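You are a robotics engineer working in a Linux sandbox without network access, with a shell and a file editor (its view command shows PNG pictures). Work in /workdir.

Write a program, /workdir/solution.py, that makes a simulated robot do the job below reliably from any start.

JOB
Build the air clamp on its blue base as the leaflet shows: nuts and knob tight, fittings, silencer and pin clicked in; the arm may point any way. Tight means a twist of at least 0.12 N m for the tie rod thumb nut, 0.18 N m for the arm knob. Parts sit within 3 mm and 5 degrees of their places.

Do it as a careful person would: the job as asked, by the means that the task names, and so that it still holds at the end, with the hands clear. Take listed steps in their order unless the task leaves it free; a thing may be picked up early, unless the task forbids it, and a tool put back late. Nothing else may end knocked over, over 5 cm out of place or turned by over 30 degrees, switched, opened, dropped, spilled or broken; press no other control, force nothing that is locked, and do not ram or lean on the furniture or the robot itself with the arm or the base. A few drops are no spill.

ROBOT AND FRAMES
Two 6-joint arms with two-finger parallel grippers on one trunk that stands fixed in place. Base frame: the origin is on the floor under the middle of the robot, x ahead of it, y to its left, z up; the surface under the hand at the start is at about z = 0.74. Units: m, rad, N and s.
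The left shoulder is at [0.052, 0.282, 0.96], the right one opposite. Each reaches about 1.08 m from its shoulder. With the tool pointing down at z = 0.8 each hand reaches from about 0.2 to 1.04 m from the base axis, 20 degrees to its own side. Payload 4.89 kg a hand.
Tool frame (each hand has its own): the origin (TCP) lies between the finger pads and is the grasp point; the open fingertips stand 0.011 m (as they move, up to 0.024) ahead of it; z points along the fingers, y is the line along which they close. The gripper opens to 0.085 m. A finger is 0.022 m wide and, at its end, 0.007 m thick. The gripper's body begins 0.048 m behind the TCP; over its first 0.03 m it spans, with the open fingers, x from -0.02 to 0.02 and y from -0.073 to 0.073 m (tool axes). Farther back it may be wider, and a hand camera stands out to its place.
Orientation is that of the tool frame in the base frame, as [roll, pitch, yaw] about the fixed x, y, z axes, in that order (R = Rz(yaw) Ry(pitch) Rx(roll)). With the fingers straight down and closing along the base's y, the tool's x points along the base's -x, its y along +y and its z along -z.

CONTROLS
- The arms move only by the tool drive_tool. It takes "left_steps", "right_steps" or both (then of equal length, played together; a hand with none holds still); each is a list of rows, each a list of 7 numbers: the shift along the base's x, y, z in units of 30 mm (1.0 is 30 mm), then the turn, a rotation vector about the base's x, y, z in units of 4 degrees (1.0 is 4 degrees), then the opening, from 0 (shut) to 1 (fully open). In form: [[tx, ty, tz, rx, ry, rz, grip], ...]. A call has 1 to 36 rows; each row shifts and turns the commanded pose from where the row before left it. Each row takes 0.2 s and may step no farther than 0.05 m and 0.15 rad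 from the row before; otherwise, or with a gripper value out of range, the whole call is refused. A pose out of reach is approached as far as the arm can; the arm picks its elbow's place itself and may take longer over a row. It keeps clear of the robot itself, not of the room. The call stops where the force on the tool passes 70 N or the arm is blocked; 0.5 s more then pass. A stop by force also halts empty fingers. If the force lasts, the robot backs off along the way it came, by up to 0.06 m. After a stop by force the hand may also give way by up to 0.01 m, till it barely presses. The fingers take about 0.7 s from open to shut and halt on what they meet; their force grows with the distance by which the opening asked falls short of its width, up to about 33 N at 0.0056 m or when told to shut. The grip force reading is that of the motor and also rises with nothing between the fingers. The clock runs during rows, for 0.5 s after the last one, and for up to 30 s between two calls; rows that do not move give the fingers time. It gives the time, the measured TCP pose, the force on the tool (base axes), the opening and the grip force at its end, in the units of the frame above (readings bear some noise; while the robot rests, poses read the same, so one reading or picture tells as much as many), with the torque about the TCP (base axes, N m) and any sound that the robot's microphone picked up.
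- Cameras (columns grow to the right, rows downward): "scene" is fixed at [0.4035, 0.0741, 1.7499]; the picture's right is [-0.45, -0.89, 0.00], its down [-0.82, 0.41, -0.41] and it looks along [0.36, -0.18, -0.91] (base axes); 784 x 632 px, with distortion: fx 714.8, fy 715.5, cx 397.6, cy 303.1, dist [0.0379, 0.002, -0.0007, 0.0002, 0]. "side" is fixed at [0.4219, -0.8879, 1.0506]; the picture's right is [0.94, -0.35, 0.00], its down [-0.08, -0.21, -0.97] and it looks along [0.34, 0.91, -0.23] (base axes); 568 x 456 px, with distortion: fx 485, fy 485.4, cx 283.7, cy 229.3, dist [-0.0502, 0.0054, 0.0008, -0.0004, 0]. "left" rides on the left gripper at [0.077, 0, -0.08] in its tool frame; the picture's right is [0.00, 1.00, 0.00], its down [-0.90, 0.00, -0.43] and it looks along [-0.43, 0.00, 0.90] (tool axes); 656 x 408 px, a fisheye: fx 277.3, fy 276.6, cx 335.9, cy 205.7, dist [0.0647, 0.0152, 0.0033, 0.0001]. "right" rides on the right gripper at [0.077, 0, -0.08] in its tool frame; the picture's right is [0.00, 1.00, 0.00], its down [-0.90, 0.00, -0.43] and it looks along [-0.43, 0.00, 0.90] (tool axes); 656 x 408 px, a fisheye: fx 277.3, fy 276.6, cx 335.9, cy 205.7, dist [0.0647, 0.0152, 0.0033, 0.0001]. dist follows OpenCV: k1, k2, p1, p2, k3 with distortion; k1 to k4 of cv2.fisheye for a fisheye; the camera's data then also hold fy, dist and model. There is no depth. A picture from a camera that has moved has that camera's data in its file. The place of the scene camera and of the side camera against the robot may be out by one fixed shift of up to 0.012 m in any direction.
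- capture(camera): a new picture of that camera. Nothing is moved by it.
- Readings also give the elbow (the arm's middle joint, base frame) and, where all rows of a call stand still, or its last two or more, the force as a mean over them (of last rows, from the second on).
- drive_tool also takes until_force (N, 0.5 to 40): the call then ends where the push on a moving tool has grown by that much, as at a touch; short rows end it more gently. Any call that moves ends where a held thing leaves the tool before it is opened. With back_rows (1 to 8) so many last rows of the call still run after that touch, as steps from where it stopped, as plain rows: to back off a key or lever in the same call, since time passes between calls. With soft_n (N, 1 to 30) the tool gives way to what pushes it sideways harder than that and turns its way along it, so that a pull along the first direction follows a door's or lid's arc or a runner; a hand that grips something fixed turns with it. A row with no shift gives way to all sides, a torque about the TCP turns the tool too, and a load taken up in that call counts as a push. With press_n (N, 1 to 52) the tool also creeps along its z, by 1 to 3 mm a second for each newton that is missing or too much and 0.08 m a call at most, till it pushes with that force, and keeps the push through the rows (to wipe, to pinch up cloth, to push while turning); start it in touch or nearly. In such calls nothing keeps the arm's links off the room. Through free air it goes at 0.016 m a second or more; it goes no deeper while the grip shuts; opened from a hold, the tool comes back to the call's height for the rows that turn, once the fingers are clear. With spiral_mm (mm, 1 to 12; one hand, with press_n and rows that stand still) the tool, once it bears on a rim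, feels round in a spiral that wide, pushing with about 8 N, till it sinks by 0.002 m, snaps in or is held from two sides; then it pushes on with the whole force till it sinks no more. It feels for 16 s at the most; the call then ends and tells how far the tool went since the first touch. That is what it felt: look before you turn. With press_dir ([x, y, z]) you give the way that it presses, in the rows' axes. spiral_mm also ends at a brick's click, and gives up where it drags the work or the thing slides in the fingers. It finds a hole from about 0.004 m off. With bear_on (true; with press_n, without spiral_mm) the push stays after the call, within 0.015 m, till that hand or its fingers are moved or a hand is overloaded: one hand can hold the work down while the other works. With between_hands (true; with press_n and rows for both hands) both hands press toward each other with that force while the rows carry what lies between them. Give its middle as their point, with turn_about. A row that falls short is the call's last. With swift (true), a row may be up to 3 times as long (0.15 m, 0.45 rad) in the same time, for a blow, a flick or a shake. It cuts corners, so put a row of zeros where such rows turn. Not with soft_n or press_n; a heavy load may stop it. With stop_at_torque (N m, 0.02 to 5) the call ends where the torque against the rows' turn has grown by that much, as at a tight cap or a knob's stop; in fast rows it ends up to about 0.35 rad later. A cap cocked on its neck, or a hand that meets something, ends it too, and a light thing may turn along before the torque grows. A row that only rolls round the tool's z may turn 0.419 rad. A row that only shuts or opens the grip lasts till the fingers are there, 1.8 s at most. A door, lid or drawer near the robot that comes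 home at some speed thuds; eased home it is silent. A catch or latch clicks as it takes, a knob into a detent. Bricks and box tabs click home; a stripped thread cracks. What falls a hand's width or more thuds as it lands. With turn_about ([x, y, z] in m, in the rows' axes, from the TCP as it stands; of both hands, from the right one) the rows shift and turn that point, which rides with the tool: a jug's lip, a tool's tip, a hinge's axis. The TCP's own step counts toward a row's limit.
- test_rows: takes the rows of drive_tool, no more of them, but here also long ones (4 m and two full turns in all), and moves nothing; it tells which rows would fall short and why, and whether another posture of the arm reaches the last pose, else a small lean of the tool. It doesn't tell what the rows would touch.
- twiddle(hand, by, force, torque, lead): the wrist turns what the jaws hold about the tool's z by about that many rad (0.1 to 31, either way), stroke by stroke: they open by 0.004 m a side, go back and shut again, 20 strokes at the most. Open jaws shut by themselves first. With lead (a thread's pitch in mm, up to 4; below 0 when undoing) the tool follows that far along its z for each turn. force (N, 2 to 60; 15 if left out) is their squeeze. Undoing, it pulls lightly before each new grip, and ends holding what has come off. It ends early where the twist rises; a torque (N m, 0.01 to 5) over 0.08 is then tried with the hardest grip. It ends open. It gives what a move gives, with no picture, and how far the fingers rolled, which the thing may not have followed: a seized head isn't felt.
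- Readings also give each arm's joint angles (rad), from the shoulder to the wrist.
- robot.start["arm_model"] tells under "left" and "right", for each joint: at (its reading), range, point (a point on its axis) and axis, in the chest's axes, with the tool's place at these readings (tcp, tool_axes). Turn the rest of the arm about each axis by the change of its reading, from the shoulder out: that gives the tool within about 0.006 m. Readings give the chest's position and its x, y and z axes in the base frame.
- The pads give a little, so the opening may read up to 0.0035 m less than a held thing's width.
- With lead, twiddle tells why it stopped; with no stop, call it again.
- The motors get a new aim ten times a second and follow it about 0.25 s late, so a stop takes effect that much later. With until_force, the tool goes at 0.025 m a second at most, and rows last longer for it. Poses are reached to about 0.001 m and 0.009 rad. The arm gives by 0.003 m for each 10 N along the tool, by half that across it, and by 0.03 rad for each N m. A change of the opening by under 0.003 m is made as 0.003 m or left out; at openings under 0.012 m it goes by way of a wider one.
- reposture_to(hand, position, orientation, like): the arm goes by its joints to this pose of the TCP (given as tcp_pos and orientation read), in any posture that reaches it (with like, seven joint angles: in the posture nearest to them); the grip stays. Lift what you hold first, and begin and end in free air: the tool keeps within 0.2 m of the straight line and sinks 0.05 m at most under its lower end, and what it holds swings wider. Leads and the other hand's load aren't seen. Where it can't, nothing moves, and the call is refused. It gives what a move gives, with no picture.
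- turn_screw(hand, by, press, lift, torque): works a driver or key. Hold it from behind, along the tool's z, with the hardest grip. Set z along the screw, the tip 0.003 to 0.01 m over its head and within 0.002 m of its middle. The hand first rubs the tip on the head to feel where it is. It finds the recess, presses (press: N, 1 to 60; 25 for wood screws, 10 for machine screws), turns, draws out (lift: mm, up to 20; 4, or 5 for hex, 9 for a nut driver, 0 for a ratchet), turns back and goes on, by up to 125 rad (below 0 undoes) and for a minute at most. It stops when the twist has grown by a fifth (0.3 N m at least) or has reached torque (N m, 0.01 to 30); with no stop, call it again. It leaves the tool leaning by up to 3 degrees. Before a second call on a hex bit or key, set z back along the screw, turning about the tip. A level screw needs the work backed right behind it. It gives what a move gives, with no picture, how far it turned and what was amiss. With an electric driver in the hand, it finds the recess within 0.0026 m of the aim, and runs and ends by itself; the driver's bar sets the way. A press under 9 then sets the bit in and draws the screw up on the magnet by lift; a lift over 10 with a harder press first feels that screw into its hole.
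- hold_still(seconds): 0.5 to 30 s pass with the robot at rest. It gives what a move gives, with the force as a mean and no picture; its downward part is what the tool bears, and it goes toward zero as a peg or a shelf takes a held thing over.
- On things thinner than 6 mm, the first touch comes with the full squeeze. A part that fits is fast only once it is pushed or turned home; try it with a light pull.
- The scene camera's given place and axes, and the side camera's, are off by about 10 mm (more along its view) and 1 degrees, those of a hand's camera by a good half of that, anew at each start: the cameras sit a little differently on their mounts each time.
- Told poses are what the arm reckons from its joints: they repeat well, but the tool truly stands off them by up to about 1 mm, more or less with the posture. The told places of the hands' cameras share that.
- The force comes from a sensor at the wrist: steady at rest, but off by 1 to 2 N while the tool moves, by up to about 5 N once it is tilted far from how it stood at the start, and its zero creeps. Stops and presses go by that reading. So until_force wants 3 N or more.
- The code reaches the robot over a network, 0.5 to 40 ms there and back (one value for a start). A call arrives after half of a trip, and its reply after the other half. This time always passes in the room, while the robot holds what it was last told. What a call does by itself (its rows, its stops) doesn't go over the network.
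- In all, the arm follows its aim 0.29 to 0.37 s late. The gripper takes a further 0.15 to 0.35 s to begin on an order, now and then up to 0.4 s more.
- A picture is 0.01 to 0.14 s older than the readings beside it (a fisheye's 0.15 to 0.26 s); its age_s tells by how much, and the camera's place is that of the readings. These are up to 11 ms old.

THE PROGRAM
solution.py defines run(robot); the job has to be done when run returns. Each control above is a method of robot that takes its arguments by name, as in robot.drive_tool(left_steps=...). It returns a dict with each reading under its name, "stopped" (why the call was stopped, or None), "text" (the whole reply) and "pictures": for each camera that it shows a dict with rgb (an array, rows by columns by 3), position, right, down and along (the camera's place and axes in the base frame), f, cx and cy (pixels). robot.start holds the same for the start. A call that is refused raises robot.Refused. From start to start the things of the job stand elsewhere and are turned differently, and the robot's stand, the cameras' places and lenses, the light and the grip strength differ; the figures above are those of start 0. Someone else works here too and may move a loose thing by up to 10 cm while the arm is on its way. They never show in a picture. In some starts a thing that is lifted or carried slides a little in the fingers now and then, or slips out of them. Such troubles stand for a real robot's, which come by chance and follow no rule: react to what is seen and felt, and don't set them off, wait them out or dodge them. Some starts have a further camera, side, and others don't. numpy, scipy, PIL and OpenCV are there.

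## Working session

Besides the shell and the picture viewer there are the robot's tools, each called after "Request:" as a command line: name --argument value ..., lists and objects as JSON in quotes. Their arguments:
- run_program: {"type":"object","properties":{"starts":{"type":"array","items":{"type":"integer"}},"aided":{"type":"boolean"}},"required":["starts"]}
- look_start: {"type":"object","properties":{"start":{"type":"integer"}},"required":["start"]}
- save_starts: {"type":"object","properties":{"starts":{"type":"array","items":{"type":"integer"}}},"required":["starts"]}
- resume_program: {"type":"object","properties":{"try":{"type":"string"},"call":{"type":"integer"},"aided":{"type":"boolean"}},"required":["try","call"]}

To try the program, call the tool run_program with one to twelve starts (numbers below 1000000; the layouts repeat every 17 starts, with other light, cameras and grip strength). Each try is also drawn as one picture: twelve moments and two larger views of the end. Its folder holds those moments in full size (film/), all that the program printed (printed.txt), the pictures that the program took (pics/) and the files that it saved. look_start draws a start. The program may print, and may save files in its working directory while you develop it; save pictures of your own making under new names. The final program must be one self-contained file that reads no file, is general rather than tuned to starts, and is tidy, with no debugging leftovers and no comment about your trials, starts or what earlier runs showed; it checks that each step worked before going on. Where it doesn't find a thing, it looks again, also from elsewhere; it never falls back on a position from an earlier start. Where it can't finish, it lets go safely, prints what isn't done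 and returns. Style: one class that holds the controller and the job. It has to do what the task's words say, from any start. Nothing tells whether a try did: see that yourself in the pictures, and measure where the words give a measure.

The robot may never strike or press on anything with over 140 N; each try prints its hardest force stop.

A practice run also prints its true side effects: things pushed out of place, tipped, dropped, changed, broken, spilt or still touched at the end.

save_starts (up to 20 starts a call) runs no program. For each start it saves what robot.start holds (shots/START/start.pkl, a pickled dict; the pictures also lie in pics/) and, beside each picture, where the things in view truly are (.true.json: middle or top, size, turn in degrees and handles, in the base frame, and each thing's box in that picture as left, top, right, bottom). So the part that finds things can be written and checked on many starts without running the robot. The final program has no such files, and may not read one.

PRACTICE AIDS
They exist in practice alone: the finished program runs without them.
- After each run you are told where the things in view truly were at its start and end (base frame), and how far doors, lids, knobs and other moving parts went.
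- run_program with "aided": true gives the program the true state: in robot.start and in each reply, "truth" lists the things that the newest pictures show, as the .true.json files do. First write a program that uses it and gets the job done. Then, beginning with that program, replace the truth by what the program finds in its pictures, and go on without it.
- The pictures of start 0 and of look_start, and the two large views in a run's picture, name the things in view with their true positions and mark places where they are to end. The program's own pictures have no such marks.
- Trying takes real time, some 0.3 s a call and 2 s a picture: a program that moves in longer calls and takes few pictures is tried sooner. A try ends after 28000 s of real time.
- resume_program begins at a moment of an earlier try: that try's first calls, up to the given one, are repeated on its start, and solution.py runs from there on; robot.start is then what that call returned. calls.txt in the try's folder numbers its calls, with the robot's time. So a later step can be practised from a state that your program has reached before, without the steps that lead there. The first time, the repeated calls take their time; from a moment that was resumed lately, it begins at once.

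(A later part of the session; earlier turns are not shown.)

```bash
cd /workdir; cat src/parts/d_find.py
```

```text
    def calibrate(self, base, views):
        """Fits both cameras' mounts and the base's pose to views from all round the base."""
        def in_camera(view, point):
            eye, axes = self.camera(view)
            return (point - eye) @ axes

        def misses(unknown):
            self.errors['left'][:2], self.errors['right'][:2] = unknown[:12].reshape(2, 2, 3)
            seen = np.array([in_camera(view, np.r_[unknown[12:], TABLE]) for view in views]) - marks
            return np.r_[np.ravel(seen * (1, 1, 0.4)) / MM, unknown[:12] / 0.01]

        for reach, step in ((0.018, 0.002), (0.004, 0.001)):
            marks = []
            for view in views:
                self.things = [thing('base', base.place, base.axes)]
                self.search(self.things[0], [view], reach, step, rises=np.linspace(-reach, reach, 9))
                marks.append(in_camera(view, self.things[0].place))
            first = np.r_[self.errors['left'][:2].ravel(), self.errors['right'][:2].ravel(), base.place[:2]]
            best = least_squares(misses, first, loss='cauchy', x_scale=MM).x
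            misses(best)
            base.place[:2] = best[12:]
        self.things = [base]
        self.search(base, views, 0.001, 0.001, np.arange(-6, 7, 1.5))
        self.refine([base], views, reaches=(4, 4, 3, 2, 1.5), calibrate=True)

    # ---------------------------------------------------------------- finding things

    def nearest_views(self, item, views, count):
        """The views that show most of a thing from closest by."""
        points = item.model.skin[::1 + len(item.model.skin) // 30] @ item.axes.T + item.place
        views = sorted(views, key=lambda view: np.linalg.norm(points.mean(0) - view.told_eye))[:3 * count]
        worth = [self.visible(view, points, ()).mean() / np.linalg.norm(points.mean(0) - view.told_eye) ** 2
                 for view in views]
        return [views[index] for index in np.argsort(worth)[::-1][:count] if worth[index] > 0]

    def seeds(self, sign, foot, views, area, count, known=()):
        """The places where a map of the table, made from the views at the sign's height, shows it best.

        A sign without a colour is any cluster of edges. The known things are blanked out of the pictures.
        """
        colour, height, inner, outer = sign
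        cell = 2 * MM
        xs, ys = (np.arange(low, high, 5 * cell) for low, high in area.T)
        coarse = np.stack(np.meshgrid(xs, ys, [foot + height * MM], indexing='ij'), -1).reshape(-1, 3)
        total, weights = 0, 1e-9
        for view in views:
            rays = self.camera(view)[0] - coarse
            length = np.linalg.norm(rays, axis=1)
            weight = (np.maximum(rays[:, 2], 0) / length) ** 6 / length ** 4
            close = length < 0.6
            weight[close] *= self.visible(view, coarse[close], ())
            layers = np.c_[self.project(view, coarse), weight * close].reshape(len(xs), len(ys), 3)
            layers = cv2.resize(layers.astype(np.float32), None, fx=5, fy=5)
            new = np.ones(view.usable.shape, np.uint8)
            for other in known:
                if self.visible(view, middle_of(other)[None], ())[0]:
                    cv2.fillConvexPoly(new, cv2.convexHull(self.project(view, points_of(other)).astype(np.int32)), 0)
            match = (colour_match(sample(view.tones, layers), colour) if colour
                     else np.linalg.norm(sample(view.edges, layers), axis=2))
            total += layers[..., 2] * sample(new, layers) * match
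            weights += layers[..., 2]
        span = np.arange(-(outer + 6) // 2, (outer + 6) // 2 + 1) * 2.0
        radius = np.hypot(*np.meshgrid(span, span))
        inside = (radius >= inner) & (radius <= outer)
        around = ~inside & (radius <= outer + 6)
        fit = cv2.filter2D(total / (weights + 1), -1, inside / inside.sum() - around / around.sum())
        peaks = np.argwhere((fit == cv2.dilate(fit, np.ones((outer // 2 + 5,) * 2))) & (fit > 0.04))
        peaks = peaks[np.argsort(-fit[tuple(peaks.T)])]
        places = np.c_[area[0] + (peaks - 2) * cell, np.full(len(peaks), foot)]
        free = (place for place in places if self.gap(place + np.outer((4, height), MM * UP), self.things) > 0)
        return list(itertools.islice(free, count))

    @staticmethod
    def gap(points, things):
        """The least distance of some points from some things, taken without their bores."""
        filled = np.r_[np.ones(7), 0]
        return min([distance(other.model.table * filled, (points - other.place) @ other.axes).min()
                    for other in things], default=1.0)

    def borne_out(self, item, views):
        """How well the views bear out a thing: under 1 is too little."""
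        edge, colour, count = self.scores(item, views)
        return float(min(edge[0] / 0.45, colour[0] / 0.3) * (1 + edge[0] + colour[0]) / 1.75) if count >= 8 else 0.0

    def candidates(self, kind, views, count, level, area, tip=0):
        """Fits a kind of thing, tipped by an angle, to the places on a level that show its sign.

        Gives the best fits, each with the views that tell most about it.
        """
        sign, period, axes, rough = SIGNS[kind], MODELS[kind].period, turn(-tip, (0, 1, 0)), []
        if tip:
            sign = (None if kind == 'nut' else sign[0], middle_of(resting(kind, np.zeros(3), axes))[2] / MM, 0, 8)
            period = period if tip == 180 else 360 if kind in ONE_WAY_UP else 180
        tries = 2 * count + 5 if kind != 'nut' else 30 if tip else 100
        for spot in self.seeds(sign, level, views, area, tries, self.of_kind(kind)):
            item = resting(kind, spot, axes)
            near = self.nearest_views(item, views, 5)
            if near and period:
                reach, step = (0.032, 0.004) if MODELS[kind].period else (0.008, 0.002)
                self.search(item, near[:2], reach, step, np.arange(0, period, 10) - period / 2)
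                for end_for_end in range(0, period, 180):
                    twin = thing(kind, item.place, item.axes)
                    rough.append((self.search(twin, near[:3], 0.006, 0.002, end_for_end + np.arange(-6, 7, 3)), twin, near))
            elif near:
                rough.append((self.search(item, near[:3], 0.005, 0.001), item, near))
        for _, item, near in sorted(rough, key=lambda candidate: -candidate[0])[:3 * count + 2]:
            self.search(item, near, 0.003, 0.001, (-2, 0, 2) if period else (0,))
            self.refine([item], near, reaches=(2, 1.5))
            yield item, near

    def has_room(self, item):
        """Whether a thing stands clear of all known things."""
        body = item.model.skin @ item.axes.T + item.place
        known = any(np.linalg.norm(middle_of(item) - middle_of(other)) < 0.8 * item.model.radius
                    for other in self.of_kind(item.kind))
        return not known and self.gap(body[body[:, 2] > body[:, 2].min() + MM], self.things) > -3 * MM

    def find(self, kind, views, count):
        """Adds up to count further things of a kind that stand as they were laid out."""
        fits = [(self.borne_out(item, near), item) for item, near in self.candidates(kind, views, count, FEET[kind], WORK_AREA)]
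        self.note('find', kind, sorted([round(c[0], 2) for c in fits])[::-1])
        for worth, item in sorted(fits, key=lambda fit: -fit[0]):
            if worth >= (0.8 if kind in PUSH_FITS else 1.2) and count and self.has_room(item):
                item.proof = min(worth / 2, 1)
                self.things.append(item)
                count -= 1

    def in_sight(self, item, views):
        """Near 1 unless known things hide most of a thing in the views."""
        seen, all_told = (sum(self.visible(view, points_of(item)[::5], things).sum() for view in views)
                          for things in (self.things, ()))
        return min(seen / max(0.7 * all_told, 1), 1)

    def fallen_fits(self, kind, views, area):
        """Fits of a part that may stand, lie or lean, on the table or on something else: (worth, part), best first."""
        tips = [0] + [MODELS[kind].lying] * (not MODELS[kind].period) + [180] * (kind in ONE_WAY_UP)
        anchor, fits = self.anchor(), []
        levels = [TABLE, RACK_TOP, TABLE + 0.028] + [points_of(anchor)[:, 2].max()] * (anchor is not self.base)
        for level, tip in itertools.product(levels, tips):
            for item, near in self.candidates(kind, views, 1, level, area.clip(*WORK_AREA), tip):
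                if level == TABLE:
                    fits.append((self.borne_out(item, near) * self.in_sight(item, near), thing(kind, item.place, item.axes)))
                self.search(item, near, 0.002, 0.001, rises=MM * np.arange(-8, 9, 2))
                self.refine([item], near, freedom=(5, 5, 5, 8, 8, 5), reaches=(4, 3, 2, 1.5))
                low = points_of(item)[:, 2].min() - TABLE
                if abs(low) < 3 * MM or (low > 0 and self.gap(points_of(item), self.things) < 4 * MM):
                    fits.append((0.9 * self.borne_out(item, near) * self.in_sight(item, near), item))
        best = []
        for worth, item in sorted(fits, key=lambda fit: -fit[0]):
            apart = all(np.linalg.norm(middle_of(item) - middle_of(other)) > 0.025 for _, other in best)
            if worth > 0.35 and apart and self.has_room(item):
                best.append((worth, item))
        self.note('fallen', kind, [(round(w, 2), (middle_of(i) * 1000).round(), round(np.degrees(np.arccos(i.axes[2, 2].clip(-1, 1))))) for w, i in best[:4]])
        return best

    def find_leaflet(self, views):
        """Finds the leaflet, which leans back from the robot and must not be touched."""
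        candidates = []
        for place in self.seeds(SIGNS['leaflet'], TABLE, views, WORK_AREA, 2):
            leaflet = thing('leaflet', place - (0.06, 0, 0), turn(-LEAFLET_LEAN, (0, 1, 0)), 'fixed')
            near = self.nearest_views(leaflet, views, 8)
            for step in (0.012, 0.012, 0.012, 0.012, 0.006, 0.003, 0.002):
                self.search(leaflet, near, 4 * step, step, 400 * step * np.arange(-1, 2))
            self.refine([leaflet], near, reaches=(4, 3, 2))
            for aside in np.arange(-0.09, 0.1, 0.015):
                shifted = thing('leaflet', leaflet.place + aside * leaflet.axes[:, 1], leaflet.axes, 'fixed')
                self.search(shifted, near, 0.008, 0.002)
                candidates.append((self.borne_out(shifted, near), shifted))
        worth, leaflet = max(candidates, key=lambda candidate: candidate[0], default=(0, None))
        self.note('leaflet', worth, leaflet and leaflet.place)
        return [leaflet] if worth > 0.6 else []
```

```bash
cd /workdir; cat src/parts/e_plan.py
```

```text
    # ---------------------------------------------------------------- planning

    def obstacles(self, *without):
        """Points on all known things."""
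        clouds = [points_of(item) for item in self.things if not any(item is other for other in without)]
        cloud = np.vstack(clouds + [np.zeros((0, 3))])
        return cloud[cloud[:, 2] > TABLE + MM]

    @staticmethod
    def clearance(hand, pose, opening, cloud, held=None):
        """The least gap (up to 0.02) that the arm, the hand and what it holds leave to the points and the table.

        The fingertips count as 4 mm shorter, as they are meant to work right over surfaces.
        """
        axes, solids, joints = tool_axes(pose), gripper_table(opening, 4 * MM), posture(hand, pose).joints
        local = (cloud - pose[:3]) @ axes
        near = local[(abs(local - (0.025, 0, -0.09)) < (0.11, 0.095, 0.135)).all(1)]
        lowest = pose[2] + solids[:, :3] @ axes[2] - solids[:, 3:6] @ abs(axes[2])
        gaps = [0.02, distance(solids, near).min(initial=1), lowest.min() - TABLE + MM]
        balls = np.vstack([np.linspace(start, end, count) for start, end, count in zip(joints, joints[1:], (11, 5, 4))])
        high = cloud[cloud[:, 2] > balls[:, 2].min() - 0.07]
        gaps += [cdist(balls, high).min(initial=1) - 0.05, balls[:, 2].min() - TABLE - 0.05]
        if held:
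            local = (local - held.offset) @ held.axes
            reach = held.item.model.radius + held.item.model.height + 0.02
            gaps.append(distance(held.item.model.table, local[(abs(local) < reach).all(1)]).min(initial=1))
            gaps.append((held.item.model.cloud @ held.axes.T + held.offset).dot(axes[2]).min() + pose[2] - TABLE)
        return min(gaps)

    def route(self, hand, goal, opening=None):
        """Stations to the goal: up, across and down, at the least height that keeps clear of all things."""
        start, cloud = self.pose(hand), self.obstacles(self.held and self.held.item)
        openings = {round(width, 3) for width in (self.opening(hand), opening) if width is not None}
        best = (-1, None)
        for back, height in itertools.product((0, 0.1), np.arange(min(start[2], goal[2]), 1.1, 0.025)):
            first, last = (raised(pose, max(height - pose[2], 0)) for pose in (start, goal))
            detour = [(first + last) / 2 - (back, 0, 0, 0, 0)] if back else []
            stations, worst = [start, first, *detour, last, goal], 0
            for pose in (pose for leg in zip(stations, stations[1:]) for pose in between(*leg, 0.012, 6)):
                pose = drawn_in(hand, pose)
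                from_ends = min(np.linalg.norm((pose - end)[:3]) for end in (start, goal))
                gap = min(self.clearance(hand, pose, width, cloud, self.held) for width in openings)
                upright = min(np.linalg.norm((pose - end) * (1, 1, 0, MM, MM)) for end in (start, goal)) < MM
                wanted = 1.5 * MM if upright else min(0.015, 2 * MM + 0.3 * from_ends)
                worst = min(worst, gap - wanted, 0 if within_reach(hand, pose) else -1)
                if worst <= best[0]:
                    break
            if worst > best[0]:
                best = (worst, stations)
            if worst == 0:
                break
        self.note('route', best[0])
        if best[0] < -4 * MM:
            raise RuntimeError(f'the {hand} hand has no free way')
        return best[1]

    def cheapest(self, hand, options, opening, cloud, rises, fall=0):
        """The option that is best once its clearance on the way down counts: (cost, pose, height left to fall)."""
        best = (np.inf, None, 0)
        for cost, pose in options:
            if cost + 0.1 + 20 * best[2] >= best[0]:
                break
            short = 0
            while short <= fall:
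                lack = (4 if short else 1.5) * MM - self.clearance(hand, raised(pose, short), opening, cloud)
                if lack <= 0:
                    gap = min(self.clearance(hand, raised(pose, rise), opening, cloud) for rise in rises if rise >= short)
                    cost += max(0, 5 - gap / MM) * 0.5 + 25 * short
                    if gap > 1.5 * MM and cost < best[0]:
                        best = (cost, pose, short)
                    break
                short += lack + MM
        return best

    def plan(self, item, step=None, hands=tuple(SIDE), tilts=TILTS, holds=None, lift=0.015):
        """The best hand, grip and tilt to take a part with; with a step, also to bring it to its place."""
        cloud, others, target = self.obstacles(), self.obstacles(item), step and self.target_of(step)
        options, best = [], None
        for hand, hold, tilt in itertools.product(hands, holds or GRIPS[item.kind], tilts):
            takes = grip_poses(hand, item, hold, tilt, lift)
            if not stands(item):
                takes = sorted(((cost + resting_tilt(item, pose)[1], pose) for cost, pose in takes
                                if self.clearance(hand, pose, hold.span, others) > MM), key=lambda option: option[0])
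            puts = grip_poses(hand, target, hold, tilt, step.top + 4 * MM) if step and takes else [(0, None)]
            cost = abs(tilt) / (15 if item.model.radius > 0.015 else 8) + 0.3 * (hand != self.at_work)
            cost += 3 * bool(hold.aside) + 0.2 * (hold.span - hold.width + abs(hold.ahead)) / MM
            cost += self.tried.count((hand, tilt)) if step else 0
            if takes and puts:
                options.append((cost + takes[0][0] + puts[0][0], cost, hand, hold, takes, puts))
        for least, cost, hand, hold, takes, puts in sorted(options, key=lambda option: option[0]):
            if best and least + 0.2 + 20 * best.short >= best.cost:
                break
            take = self.cheapest(hand, takes, hold.span + SPARE_OPENING, cloud, (0, 0.012, 0.03))
            put = (0, None, 0)
            if step and take[0] < np.inf:
                put = self.cheapest(hand, puts, hold.width + 0.008, others, np.arange(0, step.top + 0.012, 0.008), step.fall)
            cost += take[0] + put[0]
            if cost < (best.cost if best else np.inf):
                best = SimpleNamespace(cost=cost, item=item, hand=hand, hold=hold, take=take[1], put=put[1], short=put[2])
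        return best
```

```bash
cd /workdir; sed -n 228,310p src/parts/a_model.py
```

```text
TILTS = (0, 3, 5, 7, 10, 14, 18, 22, 26, 30, 34, 38, 42, 46, -5, -10, -16, -22, -28, -34, -40, -46, -52, -58)

# Threads: their lead and the twist (N m) that they are tightened with. A stroke ends at this angle of the last joint.
THREADS = {'nut': (1 * MM, 0.27), 'knob': (1.25 * MM, 0.36)}
STROKE_END = 155
STROKES = 7

# Where the pin is tried round the place that its hole is thought to be at.
PECKS = MM * np.vstack([np.zeros(3)] + [circle(0, 0, 0, radius, 0.85)[:, :3] for radius in (0.9, 1.8)])


def step(kind, seat, top, at=(0, 0), fall=0, finish=None, state='built'):
    """One part's way in, as heights of its foot over the table (mm): where it rests and where it first meets
    what guides it; and how far it may slide down by itself."""
    return SimpleNamespace(kind=kind, at=MM * np.r_[at, seat], top=(top - seat) * MM, fall=fall * MM, finish=finish,
                           state=state)


STEPS = [
    step('buffer ring', 26, 111, fall=2), step('gasket', 26, 111, fall=50), step('barrel', 29, 111, fall=20),
    step('piston rod', 34, 111, state='inside'), step('piston ring', 48, 154, fall=48, state='inside'),
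    step('buffer ring', 56, 154, fall=40, state='inside'), step('gasket', 79, 154, fall=20),
    step('head', 82, 154, fall=10), step('bush', 84, 154, fall=10), step('wiper', 108, 154, fall=8),
    *[step('nut', 106, 111, at=at, finish='screw') for at in TIE_RODS],
    step('arm', 128, 154, fall=3), step('knob', 149, 154, finish='screw'),
    step('silencer', 18, 26, at=PORTS[0], finish='click'),
    *[step('fitting', 18, 26, at=at, finish='click') for at in PORTS[1:]],
    step('pin', 118, 142, finish='click'),
]


def wrap(degrees, period=360):
    return (degrees + period / 2) % period - period / 2


def thing(kind, place, axes=np.eye(3), state='loose'):
    """A thing in the scene. It counts as still there while a picture bears it out by at least its proof."""
    return SimpleNamespace(kind=kind, model=MODELS[kind], place=np.array(place, float), axes=np.array(axes),
                           state=state, proof=1.0, moved=False)


def resting(kind, spot, axes):
    """A thing with these axes on a surface, its middle over a spot."""
    item = thing(kind, np.zeros(3), axes)
    item.place = spot - np.r_[middle_of(item)[:2], points_of(item)[:, 2].min()]
    return item


def points_of(item):
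    return item.model.cloud @ item.axes.T + item.place


def middle_of(item):
    return item.place + item.axes @ item.model.middle


def heading(item):
    """A thing's turn about the upright. One that has fallen over points its foot that way."""
    return np.degrees(np.arctan2(-item.axes[0, 1], item.axes[1, 1]))


def stands(item):
    return item.axes[2, 2] > np.cos(np.radians(5))


def lies(item):
    return abs(item.axes[2, 2]) < np.cos(np.radians(45))


def fingertip(opening):
    """How far the fingertips stand ahead of the TCP."""
    return 0.024 - 0.05715 * (1 - np.sqrt(1 - (opening / 0.1143 - 0.1) ** 2))


def gripper_table(opening, shorter=0):
    """The hand as solids in its tool frame: wrist, camera and its bracket, then body, links and fingers."""
    half, tip = opening / MM / 2, fingertip(opening) / MM
    solids = [disc('black', -200, -78, 42), block('black', -120, -70, 25, 25, at=(90, 0)),
              block('black', -130, -80, 63, 20, at=(3, 0)), block('black', -78, -38, 22, 73)]
    solids += [block('black', -48, tip - 36, 19.5, 14, at=(0, side * (half + 18))) for side in (-1, 1)]
    solids += [block('black', tip - 38, tip - shorter / MM, 11, 3.75, at=(0, side * (half + 3.75))) for side in (-1, 1)]
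    return solid_table(solids)
```

```bash
cd /workdir; sed -n 1,320p src/parts/f_job.py
```

```text
    # ---------------------------------------------------------------- looking round

    def pictures_from(self, hand, viewpoints):
        """Takes pictures with the camera at each (eye, yaw, tilt), or as near to it as reach and room allow."""
        views = []
        for eye, yaw, tilt in viewpoints:
            pose = np.r_[eye, yaw, tilt]
            pose[:3] -= tool_axes(pose) @ CAMERA_PLACE
            with contextlib.suppress(RuntimeError):
                self.travel(hand, self.clear_above(hand, pose, FULL_OPENING), FULL_OPENING)
                views.append(self.look(hand))
        return views

    def sweep(self, shift):
        """Pictures of the whole table, each hand over its own half."""
        views, lanes = [], np.array([0.52, 0.37, 0.22, 0.07]) - shift
        for hand, side in SIDE.items():
            views += self.pictures_from(hand, [((0.67 - shift / 2, side * y, 1.01), 0, 0) for y in lanes]
                                        + [((0.91, side * y, 1.03), -150 * side, -15) for y in lanes[::-1]])
        return views

    def circle(self, spot, ring=GLANCES, hand=None):
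        """Pictures of a spot from several sides."""
        hand = hand or (self.at_work if abs(spot[1]) < 0.12 else None) or ('left' if spot[1] > 0 else 'right')
        viewpoints = []
        for turned, tilt, height in ring:
            yaw = posture(hand, np.r_[spot, 0, 0]).bearing + turned * SIDE[hand]
            viewpoints.append((spot + height * (UP - np.tan(np.radians(tilt + 15)) * turn(yaw)[:, 0]), yaw, tilt))
        return self.pictures_from(hand, viewpoints)

    def survey(self):
        """Finds the base, calibrates the cameras on it, and finds all other things."""
        self.park('right')
        views = []
        for shift in (0, 0.07):
            views += self.sweep(shift)
            for seed in self.seeds(SIGNS['base'], TABLE, views, WORK_AREA, 2):
                base = thing('base', seed + (0.0187, 0, 0), state='fixed')
                self.things = [base]
                for hand in ('right', 'left'):
                    views += self.circle(seed + 0.026 * UP, RING, hand)
                near = [view for view in views if np.linalg.norm(view.told_eye - base.place) < 0.45
                        and len(self.seen_edges(view, base)[0]) > 90]
                self.calibrate(base, near)
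                self.note('base', base.place * 1000, heading(base), self.borne_out(base, near))
                if self.borne_out(base, near) >= 1:
                    self.base = base
                    return self.take_stock(views)
                self.things, self.errors = [], {hand: np.zeros((3, 3)) for hand in SIDE}
        raise RuntimeError('the base was not found')

    def take_stock(self, views):
        """Finds the parts, their racks and the leaflet, and looks again for what is missing."""
        for shift in (None, 0.07):
            if shift:
                views = self.sweep(shift)
            if not self.of_kind('leaflet'):
                self.things += self.find_leaflet(views)
            for kind in FEET:
                if self.missing(kind):
                    self.find(kind, views, self.missing(kind))
                    self.add_racks()
            self.refine([item for item in self.things if item.kind not in ROUGHLY_MODELLED], views,
                        reaches=(2, 1.5, 1.5), calibrate=True)
            self.note('stock', {kind: self.missing(kind) for kind in FEET if self.missing(kind)}, self.errors)
            if self.of_kind('leaflet') and not any(map(self.missing, FEET)):
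                break
        self.lost = [thing(kind, self.base.place) for kind in FEET for _ in range(self.missing(kind))]

    def add_racks(self):
        """Each rack lies under its pair of parts."""
        for kind in ('gasket', 'fitting'):
            pair = self.of_kind(kind)
            if len(pair) == 2 and not self.of_kind(kind + ' rack'):
                (x, y, _), middle = pair[1].place - pair[0].place, (pair[0].place + pair[1].place) / 2
                axes = turn(np.degrees(np.arctan2(y, x)))
                self.things.append(thing(kind + ' rack', (*middle[:2], TABLE), axes, 'fixed'))

    def of_kind(self, kind, state=None):
        return [item for item in self.things if item.kind == kind and state in (None, item.state)]

    def missing(self, kind):
        return sum(step.kind == kind for step in STEPS) - len(self.of_kind(kind))

    def confirm(self, item, views):
        """Fits a thing to new pictures. Tells whether it is still there, within a few mm.

        The shiny push fits are not placed well from one side, so a small shift of theirs is not believed.
        """
        before = item.place, item.axes
        self.search(item, views, 0.004, 0.001, (-8, -4, 0, 4, 8) if lies(item) else (0,))
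        self.refine([item], views, reaches=(2, 1.5))
        worth = self.borne_out(item, views)
        self.note('confirm', item.kind, round(worth, 2), (item.place - before[0]) * 1000, heading(item))
        unmoved = item.kind in PUSH_FITS and stands(item) and np.linalg.norm(item.place - before[0]) < 2.2 * MM
        if worth < item.proof or unmoved:
            item.place, item.axes = before
        return worth >= item.proof

    def lose(self, item):
        """Notes that a part is not where it was thought to be."""
        self.things = [other for other in self.things if other is not item]
        self.lost.append(item)
        if item is self.placed:
            self.placed = None

    def searches(self, spot):
        """Pictures in which to seek a lost part, with the area to seek in: first round a spot, then all over.

        A part that fell may have knocked its neighbours away, so these are checked too.
        """
        views = self.circle(np.r_[spot[:2].clip(*WORK_AREA), TABLE])
        for other in list(self.things):
            if other.state == 'loose' and np.linalg.norm((other.place - spot)[:2]) < 0.09 and views:
                if not self.confirm(other, views):
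                    self.lose(other)
        yield views, spot[:2] + np.array([[-0.16], [0.16]])
        for shift in (0, 0.07):
            yield self.sweep(shift), WORK_AREA

    def seek(self, kind, spot):
        """Finds a lost part. A doubtful fit gets a closer look."""
        for views, area in self.searches(spot):
            for worth, item in self.fallen_fits(kind, views, area)[:3] if views else ():
                if worth < 1.5:
                    middle = middle_of(item)
                    fits = self.fallen_fits(kind, self.circle(middle), middle[:2] + np.array([[-0.04], [0.04]]))
                    worth, item = fits[0] if fits else (0, None)
                if worth >= 0.7:
                    item.proof = 0.5
                    return item
        raise RuntimeError(f'the {kind} was not found')

    def anchor(self):
        """The topmost large part of what is built."""
        return (self.of_kind('head', 'built') or self.of_kind('barrel', 'built') or [self.base])[0]

    def follow_base(self, views):
        """The base is not fixed. Where pictures show that it has moved, all that is built moves with it."""
        anchor = self.anchor()
        place, axes = anchor.place, anchor.axes
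        self.search(anchor, views, 0.005, 0.001, (-4, -2, 0, 2, 4))
        self.refine([anchor], views, reaches=(2, 1.5))
        shift, twist, worth = anchor.place - place, anchor.axes @ axes.T, self.borne_out(anchor, views)
        anchor.place, anchor.axes = place, axes
        self.note('follow', anchor.kind, len(views), shift * 1000, np.degrees(twist[1, 0]), worth)
        if worth < 1.2 or (np.linalg.norm(shift) < (1.7 if len(views) == 1 else 1.3) * MM and abs(twist[1, 0]) < 0.02):
            return
        if len(views) == 1:
            closer = self.circle(points_of(anchor).mean(0))
            return closer and self.follow_base(views + closer)
        for item in self.things:
            if item is self.base or item.state in ('built', 'inside'):
                item.place, item.axes = place + shift + twist @ (item.place - place), twist @ item.axes

    # ---------------------------------------------------------------- handling parts

    def reach_for(self, plan, pose):
        """Brings the open fingers down round a part."""
        self.travel(plan.hand, drawn_in(plan.hand, raised(pose, 0.03)), plan.hold.span + SPARE_OPENING)
        if not self.feel(plan.hand, pose, 4) and self.pose(plan.hand)[2] > pose[2] + 2.5 * MM:
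            self.lose(plan.item)
            raise RuntimeError(f'the fingers met something over the {plan.item.kind}')

    def take(self, plan):
        """Looks at a part from just above, grips it and lifts it."""
        item, hand, hold, opening = plan.item, plan.hand, plan.hold, plan.hold.span + SPARE_OPENING
        self.note('plan', item.kind, item.place, plan.cost, hand, 'take', plan.take, 'put', plan.put, plan.short * 1000, 'aside', hold.aside)
        self.travel(hand, self.clear_above(hand, raised(plan.take, 0.045), opening), opening)
        planned = heading(item)
        if not self.confirm(item, [self.look(hand)]):
            self.lose(item)
            raise RuntimeError(f'the {item.kind} is not where it was')
        self.reach_for(plan, grip_pose(hold, item, plan.take[3] + wrap(heading(item) - planned), plan.take[4]))
        self.set_fingers(hand, 0)
        self.note('gripped', item.kind, self.opening(hand) * 1000, hold.width * 1000)
        if not hold.width - 4.5 * MM < self.opening(hand) < hold.span + 2 * MM:
            self.lose(item)
            raise RuntimeError(f'the fingers missed the {item.kind}')
        self.hold_on(plan)
        if not self.drive(hand, between(self.pose(hand), raised(self.pose(hand), 0.015), 5 * MM, 2)):
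            raise RuntimeError(f'the {item.kind} does not come up')

    def hold_on(self, plan):
        """Reckons how a part sits in the fingers, which have centred it and turned it parallel to their pads."""
        item, (place, axes) = plan.item, self.tool(plan.hand)
        offset = (item.place - place) @ axes
        if plan.hold.span == plan.hold.width:
            ahead = np.cross(axes[:, 1], item.axes[:, 2])
            ahead /= np.linalg.norm(ahead)
            item.axes = np.c_[ahead, axes[:, 1], np.cross(ahead, axes[:, 1])] @ turn(-plan.hold.yaw)
            offset[1] = -plan.hold.aside
        self.held = SimpleNamespace(item=item, hand=plan.hand, hold=plan.hold, offset=offset, axes=axes.T @ item.axes,
                                    width=min(self.opening(plan.hand), plan.hold.width), seen=0)
        self.held.seen = self.slide_seen()

    def slide_seen(self):
        """How far below its reckoned place a picture shows the held part."""
        item, view = self.held.item, self.look(self.held.hand)
        self.track_held()
        level = item.place[2]
        self.study(item, view)
        self.search(item, [view], 0, 1, rises=MM * np.arange(-12, 3, 0.5))
        self.refine([item], [view], freedom=(0, 0, 3, 0, 0, 0), reaches=(1.5, 1.5))
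        slide = level - item.place[2] if self.borne_out(item, [view]) >= 0.7 else self.held.seen
        self.note('slide', item.kind, slide * 1000, self.borne_out(item, [view]))
        self.track_held()
        return slide

    def allow_for_slide(self):
        seen = self.slide_seen()
        if seen - self.held.seen > MM:
            self.held.offset = self.held.offset - (seen - self.held.seen) * self.tool(self.held.hand)[1][2]

    def holding_at(self, place, pose):
        """The hand's pose, turned as this one, that holds the held part's foot at a place."""
        return np.r_[place - tool_axes(pose) @ self.held.offset, pose[3:]]

    def release(self, hand):
        self.held = None
        self.set_fingers(hand, max(self.asked[hand], self.opening(hand) + 0.009))
        self.withdraw(hand)

    def free_spots(self, item):
        """Spots on the table to set a part down on: those with room and near at hand first."""
        spots = np.array(list(itertools.product(*(np.arange(low, high, 0.025) for low, high in STAGING_AREA.T))))
        room = cdist(spots, self.obstacles(item)[::3, :2]).min(1) - max(item.model.radius, item.model.height / 2)
        way = np.linalg.norm(spots - item.place[:2], axis=1) + 2 * np.linalg.norm(spots - self.base.place[:2], axis=1)
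        return spots[np.argsort(way - 20 * np.minimum(room, 0.05) + 9 * (room < 0.01))][:50]

    def landings(self, yaw):
        """Ways to put the held part on a free spot: (hand's pose, height left to fall, the part as it then rests).

        As far as the grip allows, it is stood up and turned to this yaw; lying, its foot points away from the robot.
        """
        item, hand, hold = self.held.item, self.held.hand, self.held.hold
        cloud, (tilt, miss) = self.obstacles(item), resting_tilt(item, self.pose(hand))
        for spot in self.free_spots(item):
            poses = [np.r_[0, 0, 0, yaw + hold.yaw + turned, tilt] for turned in range(0, 360, 15)]
            poses = [self.holding_at(resting(item.kind, (*spot, TABLE), tool_axes(pose) @ self.held.axes).place, pose)
                     for pose in poses]
            options = [(cost + abs(wrap(pose[3] - hold.yaw - yaw, item.model.period or 15)) / 15
                        + 3 * (1 + tool_axes(pose)[0] @ self.held.axes[:, 2]), pose)
                       for cost, pose in reachable(hand, poses, 0.02)]
            options.sort(key=lambda option: option[0])
            _, pose, short = self.cheapest(hand, options, hold.span + SPARE_OPENING, cloud, (0, 0.012, 0.03), 0.011)
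            if pose is not None:
                axes = turn(pose[3] - hold.yaw) if miss < 10 else tool_axes(pose) @ self.held.axes
                yield pose, short, resting(item.kind, (*spot, TABLE), axes)

    def set_down(self):
        """Puts the held part down, if possible so that the next grip does its step or brings it nearer to upright."""
        def helps(rest):
            plan = self.plan(rest, step if stands(rest) else None)
            return plan and (stands(rest) or resting_tilt(rest, plan.take)[1] < (10 if lies(rest) else 15))

        item, hand = self.held.item, self.held.hand
        step = STEPS[self.done] if STEPS[self.done].kind == item.kind else None
        good, others = itertools.tee(self.landings(heading(self.target_of(step) if step else self.base)))
        for pose, short, rest in itertools.chain((landing for landing in good if helps(landing[2])), others):
            self.note('set down', item.kind, pose, rest.axes[:, 2], short * 1000)
            self.travel(hand, drawn_in(hand, raised(pose, 0.02 + short)))
            self.feel(hand, raised(pose, -4 * MM), 3)
            item.place, item.axes, item.state, item.moved = rest.place, rest.axes, 'loose', True
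            return self.release(hand)
        raise RuntimeError(f'there is no free spot for the {item.kind}')

    def lower(self, step, target, plan):
        """Lowers the held part along its guide; where it bears on a rim, it feels round for the way in.

        Tells whether the part has come far enough to be let go.
        """
        hand, item, force = plan.hand, plan.item, 8 if plan.item.kind in ('barrel', 'piston rod') else 4
        self.drive(hand, [self.holding_at(target.place + (step.top + 5 * MM) * UP, plan.put)])
        goal = self.holding_at(target.place + (plan.short or (-10 if step.finish else -3) * MM) * UP, plan.put)
        enough = max(2.5 * MM, step.fall + 1.5 * MM)
        for width in (2, 4, 0):
            self.feel(hand, goal, force)
            self.note('touch', item.kind, (item.place - target.place) * 1000, self.readings[hand + '_ft_force'], plan.short * 1000)
            if width and item.place[2] - target.place[2] >= enough:
                if self.press(hand, force, spiral_mm=width):
                    enough = max(enough, 8 * MM)
                self.note('spiral', item.kind, (item.place - target.place) * 1000, self.readings[hand + '_ft_force'])
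                goal[:2] = self.pose(hand)[:2]
            if item.place[2] - target.place[2] < enough:
                if plan.short and self.pose(hand)[2] < goal[2] - MM:
                    self.drive(hand, [goal])
                return True
        return False

    def peck(self, step, target, plan):
        """Like lower, but tries spots round the hole one by one: a spiral would drag the swivelling arm along."""
        for offset in PECKS:
            above = self.holding_at(target.place + offset + (step.top + 2 * MM) * UP, plan.put)
            self.drive(plan.hand, [np.r_[self.pose(plan.hand)[:2], above[2:]], above], rest=1)
            self.feel(plan.hand, raised(above, -step.top - 10 * MM), 3)
            self.note('touch', 'peck', (plan.item.place - target.place) * 1000, self.readings[plan.hand + '_ft_force'])
            if plan.item.place[2] - target.place[2] < 8 * MM:
                return True
        return False

    def lift_off(self, step, target):
        """Draws the held part up until it is clear of its guide."""
        hand, rise = self.held.hand, target.place[2] + step.top + 0.01 - self.held.item.place[2]
        self.feel(hand, raised(self.pose(hand), max(rise, MM)), 12)

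    def check_way_up(self, step, target):
        """A nut looks the same from both ends, but upside down it slides past the thread."""
        held = self.held
        if step.kind == 'nut' and held.item.place[2] < target.place[2] - 3.5 * MM:
            self.lift_off(step, target)
            held.offset = held.offset + held.item.model.height * held.axes[:, 2]
            held.axes = held.axes @ turn(180, (0, 1, 0))
            self.track_held()
            raise RuntimeError('the nut is upside down')

    def insert(self, step, target, plan):
        """Brings the held part over its guide and lowers it. If it slips out there, it may well land in its place."""
        try:
            for _ in range(2):
```

```bash
cd /workdir; sed -n 320,640p src/parts/f_job.py
```

```text
            for _ in range(2):
                above = self.holding_at(target.place + (step.top + 0.012) * UP, plan.put)
                self.travel(plan.hand, drawn_in(plan.hand, above))
                self.allow_for_slide()
                if (self.peck if step.kind == 'pin' else self.lower)(step, target, plan):
                    return self.check_way_up(step, target)
                self.lift_off(step, target)
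            raise RuntimeError(f'the {step.kind} does not go in')
        except RuntimeError:
            if self.held or np.linalg.norm((plan.item.place - target.place)[:2]) > 4 * MM:
                raise
            self.things.append(self.lost.pop())

    def check_seated(self, item):
        """Unless the hand has set a part right on its seat, looks whether it has slid down there: from where
        the hand is, then from several sides."""
        views = [self.look(self.at_work)]
        self.follow_base(views)
        if self.set_home:
            return
        seat = item.place
        for least in (0.8, 0.6):
            item.place = seat
            self.study(item, views[-1])
            self.search(item, views, 0.5 * MM, 0.5 * MM, rises=MM * np.arange(-4, 56))
            rise, worth = item.place[2] - seat[2], self.borne_out(item, views)
            self.note('seated', item.kind, rise * 1000, round(worth, 2))
            if worth >= least and rise < 4.5 * MM:
                item.place = seat
                return
            if least > 0.6:
                views += self.circle(seat)
        if worth < 0.6:
            self.lose(item)
        item.state, item.proof, self.placed = 'stuck', 0.5, None
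        raise RuntimeError(f'the {item.kind} is not in its seat')

    def tighten(self, hand, item, pose):
        """Turns a nut or knob on slowly with the hardest grip. Tells whether it became tight."""
        torque = THREADS[item.kind][1]
        self.drive(hand, [pose])
        self.roll(hand, self.wind(hand) + 20)
        self.set_fingers(hand, 0)
        self.roll(hand, self.wind(hand) - 55, pace=2, stop_at_torque=torque)
        self.note('tighten', self.readings[hand + '_ft_torque'], self.wind(hand), self.opening(hand) * 1000, self.readings['stopped'])
        return 'torque' in (self.readings['stopped'] or '') or self.readings[hand + '_ft_torque'][2] > 0.75 * torque

    def turn_down(self, plan):
        """Runs a nut or knob down its thread with a light grip, stroke by stroke, and tightens it."""
        hand, item, width, (lead, _) = plan.hand, plan.item, plan.hold.width, THREADS[plan.item.kind]
        level, sunk, travelled = self.wind(hand), 0.0, 0.0
        try:
            for stroke in range(1, 2 * STROKES):
                sink = min(travelled, 4 * MM) - sunk
                self.roll(hand, STROKE_END, sink=sink)
                sunk += sink
                self.set_fingers(hand, width - 3 * MM)
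                if self.opening(hand) < width - 2.4 * MM:
                    self.lose(item)
                    raise RuntimeError(f'the {item.kind} is not on its thread')
                free = self.roll(hand, -STROKE_END, stop_at_torque=0.08)
                travelled += lead * (STROKE_END - self.wind(hand)) / 360
                self.note('stroke', travelled * 1000, self.opening(hand) * 1000, self.readings[hand + '_gripper_force'], self.readings[hand + '_ft_force'], self.readings[hand + '_ft_torque'])
                self.set_fingers(hand, width + 0.008)
                if not free or stroke >= STROKES:
                    self.roll(hand, level)
                    if self.tighten(hand, item, raised(plan.take, -sunk)):
                        return
                    self.set_fingers(hand, width + 0.008)
            raise RuntimeError(f'the {item.kind} does not become tight')
        finally:
            self.set_fingers(hand, width + 0.008)
            self.roll(hand, level)

    @contextlib.contextmanager
    def arm_forked(self, hand):
        """Keeps a hand's open fingers on both sides of the arm meanwhile, so that it cannot turn with the knob."""
        arm = self.of_kind('arm')[0]
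        pose = unwound(hand, np.r_[0, 0, 0, heading(arm) + 180, 60])
        pose[:3] = arm.place + 26 * MM * arm.axes[:, 0] + 4 * MM * UP - fingertip(0.025) * tool_axes(pose)[:, 2]
        outside = pose + np.r_[0.04 * arm.axes[:, 0] + 0.04 * UP, 0, 0]
        try:
            self.follow(hand, self.route(hand, outside, 0.05), 0.05)
            self.feel(hand, pose, 5)
            self.set_fingers(hand, 0.025)
            self.note('fork', (self.pose(hand) - pose)[:3] * 1000, self.opening(hand) * 1000, self.readings[hand + '_ft_force'])
            yield
        finally:
            self.set_fingers(hand, 0.05)
            if np.linalg.norm((self.pose(hand) - pose)[:3]) < 0.05:
                self.follow(hand, [self.pose(hand), outside])
            self.park(hand)

    def screw(self, item):
        """Screws on a nut or knob that rests on its thread, with the hand as upright as its reach allows."""
        hands = (self.screwing_hand(),) if item.kind == 'knob' else tuple(SIDE)
        plans = (self.plan(item, hands=hands, tilts=[tilt], lift=2 * MM) for tilt in range(13))
        plan = next(filter(None, plans), None)
        if not plan:
            raise RuntimeError(f'no hand can turn the {item.kind}')
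        self.note('screw', item.kind, plan.hand, plan.take)
        self.reach_for(plan, plan.take)
        other = next(hand for hand in SIDE if hand != plan.hand)
        with self.arm_forked(other) if item.kind == 'knob' else contextlib.nullcontext():
            self.turn_down(plan)
        self.withdraw(plan.hand)
        item.place = item.place - 6 * MM * UP

    def click(self, item):
        """Presses a push fit home with the shut fingertips."""
        if self.snapped:
            return
        height = item.model.height / MM
        plan = self.plan(item, holds=[grip(0, height, height + 0.5)])
        if not plan:
            raise RuntimeError(f'no hand can press the {item.kind}')
        self.travel(plan.hand, drawn_in(plan.hand, raised(plan.take, 0.014)), 0)
        if self.feel(plan.hand, raised(plan.take, -7 * MM), 4):
            self.lose(item)
            raise RuntimeError(f'the {item.kind} is not in its hole')
        self.note('top', item.kind, (self.pose(plan.hand) - plan.take)[2] * 1000, plan.hand, plan.take)
        for force in (20, 26, 32):
            self.press(plan.hand, force)
            self.note('pressed', (self.pose(plan.hand) - plan.take)[:3] * 1000)
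            if self.snapped:
                return self.withdraw(plan.hand)
        raise RuntimeError(f'the {item.kind} does not click in')

    # ---------------------------------------------------------------- the job

    def screwing_hand(self):
        """The hand that stands most upright over the base."""
        return min(SIDE, key=lambda hand: posture(hand, np.r_[self.base.place + 0.17 * UP, 0, 0]).stretch)

    def target_of(self, step):
        """A step's part in its place. The arm points away from the hand that screws the knob on."""
        target = thing(step.kind, self.base.place + self.base.axes @ step.at, self.base.axes, step.state)
        if step.kind == 'arm':
            target.axes = turn(-100 * SIDE[self.screwing_hand()])
            target.place += 29 * MM * target.axes[:, 0]
        if step.kind == 'pin':
            arm = self.of_kind('arm')[0]
            target.place[:2] = (arm.place + 32 * MM * arm.axes[:, 0])[:2]
        return target

    def clear_shadow(self):
        """Sets out in front those parts that the finished stack would bar the way to."""
        for item in [item for item in self.things if item.state == 'loose' and item.place[2] < RACK_HOLES - MM]:
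            last = max(index for index, step in enumerate(STEPS) if step.kind == item.kind)
            if np.linalg.norm(item.place - self.base.place) > 0.17 or item.place[0] < self.base.place[0] - 0.03:
                continue
            present, earlier = self.things, {step.kind for step in STEPS[:last]} - {item.kind}
            stack = [self.target_of(step) for step in STEPS[:last]]
            self.things = [other for other in present if other.kind not in earlier] + stack
            barred = not self.plan(item)
            self.things = present
            plan = barred and (self.plan(item) or self.plan(item, holds=fetching_grips(item)))
            if plan:
                self.note('shadowed', item.kind)
                self.take(plan)
                self.set_down()

    def best_plan(self, items, **options):
        plans = filter(None, (self.plan(item, **options) for item in items))
        return min(plans, key=lambda plan: plan.cost, default=None)

    def make_way(self, item):
        """A plan that frees a hemmed-in part: by fetching it with a makeshift grip, or by taking a neighbour away."""
        present = self.things
        others = [other for other in present if other.state == 'loose' and other is not item
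                  and self.gap(points_of(other), [item]) < 0.1]
        others.sort(key=lambda other: self.gap(points_of(other), [item]))
        plans, fetch = list(filter(None, map(self.plan, others[:4]))), self.plan(item, holds=fetching_grips(item))
        for plan in plans if not fetch or fetch.hold.span > fetch.hold.width + MM else ():
            self.things = [other for other in present if other is not plan.item]
            helps = self.plan(item)
            self.things = present
            if helps:
                return plan
        return fetch or next((plan for plan in plans if not plan.item.moved), None)

    def choose(self, step):
        """The plan for a step. Where no grip serves both for taking a part and for its place, as when it has
        fallen over or is hemmed in, the part or its neighbour is first set down on a free spot."""
        for _ in range(6):
            items = self.of_kind(step.kind, 'stuck') or self.of_kind(step.kind, 'loose')
            plan = self.best_plan(filter(stands, items), step=step)
            if plan:
                return plan
            plan = self.best_plan(items) or next(filter(None, map(self.make_way, items)), None)
            if not plan:
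                break
            self.take(plan)
            self.set_down()
        raise RuntimeError(f'no {step.kind} can be taken')

    def align_square(self, yaw):
        """Pinches the rod's square, which spins freely, and turns it to this yaw."""
        hand, rod = self.screwing_hand(), self.of_kind('piston rod')[0]
        bearing = posture(hand, np.r_[rod.place, 0, 0]).bearing
        yaw = bearing + wrap(yaw - bearing, 90)
        tilt = next(tilt for tilt in TILTS if within_reach(hand, raised(grip_pose(SQUARE_GRIP, rod, yaw, tilt), 0.005)))
        for turned in (0, 40, -35):
            first, last = (grip_pose(SQUARE_GRIP, rod, yaw + angle, tilt) for angle in (turned, 0))
            self.travel(hand, drawn_in(hand, raised(first, 0.03)), 0.024)
            self.feel(hand, first, 4)
            self.set_fingers(hand, 0)
            self.drive(hand, between(self.pose(hand), last, 5 * MM, 4), rest=2)
            width = self.opening(hand)
            self.note('square', width * 1000)
            self.set_fingers(hand, 0.024)
            self.withdraw(hand)
            if 6 * MM < width < 9.6 * MM:
                return
        raise RuntimeError("the rod's square does not turn into line")

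    def measure_arm(self):
        """Finds just where the arm points, now that it is clamped."""
        arm = self.of_kind('arm')[0]
        views = self.circle(arm.place)
        self.search(arm, views, 0.008, 0.001, np.arange(-12, 13, 2))
        self.refine([arm], views, reaches=(2, 1.5))
        self.note('arm', self.borne_out(arm, views), heading(arm), (arm.place - 29 * MM * arm.axes[:, 0] - self.base.place) * 1000)

    def bring(self, step):
        """Takes a part and lets it go in its place."""
        if step.kind == 'pin':
            self.measure_arm()
        target = self.target_of(step)
        if step.kind == 'arm' and not self.of_kind('arm', 'stuck'):
            self.align_square(heading(target))
        plan = self.choose(step)
        item, self.snapped = plan.item, False
        self.tried.append((plan.hand, plan.take[4]))
        self.take(plan)
        if item.state == 'stuck':
            self.lift_off(step, target)
        self.insert(step, target, plan)
        self.set_home = self.held and item.place[2] < target.place[2] + 2.5 * MM
        if step.finish and self.held:
            target.place[:2] = item.place[:2]
        item.place, item.axes, item.state, self.placed = target.place, target.axes, step.state, item
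        self.release(plan.hand)

    def mount(self, step):
        """Brings a part to its place, makes it fast and checks it."""
        if not self.placed:
            self.bring(step)
        if step.finish:
            (self.screw if step.finish == 'screw' else self.click)(self.placed)
            self.follow_base([self.look(self.at_work)])
        else:
            self.check_seated(self.placed)

    def free_hand(self):
        """Sets down what is held, and draws the hand up."""
        if self.held:
            self.set_down()
        elif self.at_work:
            self.release(self.at_work)

    def persist(self, action, *arguments):
        """Tries an action several times, and puts things right in between."""
        for attempt in range(TRIES):
            try:
                if attempt:
                    self.free_hand()
                while self.lost:
                    self.things.append(self.seek(self.lost[0].kind, self.lost[0].place))
                    self.lost.pop(0)
                if attempt > 1 and self.base:
                    self.follow_base(self.circle(points_of(self.anchor()).mean(0)))
                return action(*arguments)
            except RuntimeError as trouble:
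                self.note('TROUBLE', trouble)
                if attempt == TRIES - 1:
                    raise

    def stand_clear(self):
        """Lets go of everything and takes the hand to its side."""
        with contextlib.suppress(RuntimeError):
            self.free_hand()
        with contextlib.suppress(RuntimeError):
            if self.held:
                self.release(self.held.hand)
            if self.at_work:
                self.park(self.at_work)

    def prepare(self):
        self.persist(self.survey)
        self.persist(self.clear_shadow)

    def build(self):
        try:
            self.prepare()
            while self.done < len(STEPS):
                self.mark()
                self.persist(self.mount, STEPS[self.done])
                self.done, self.placed, self.tried = self.done + 1, None, []
            print('The air clamp is built.')
        except RuntimeError as trouble:
            print(f'Stopped, as {trouble}. Not done:', ', '.join(step.kind for step in STEPS[self.done:]))
        self.stand_clear()


def run(robot):
    ClampBuilder(robot).build()
```

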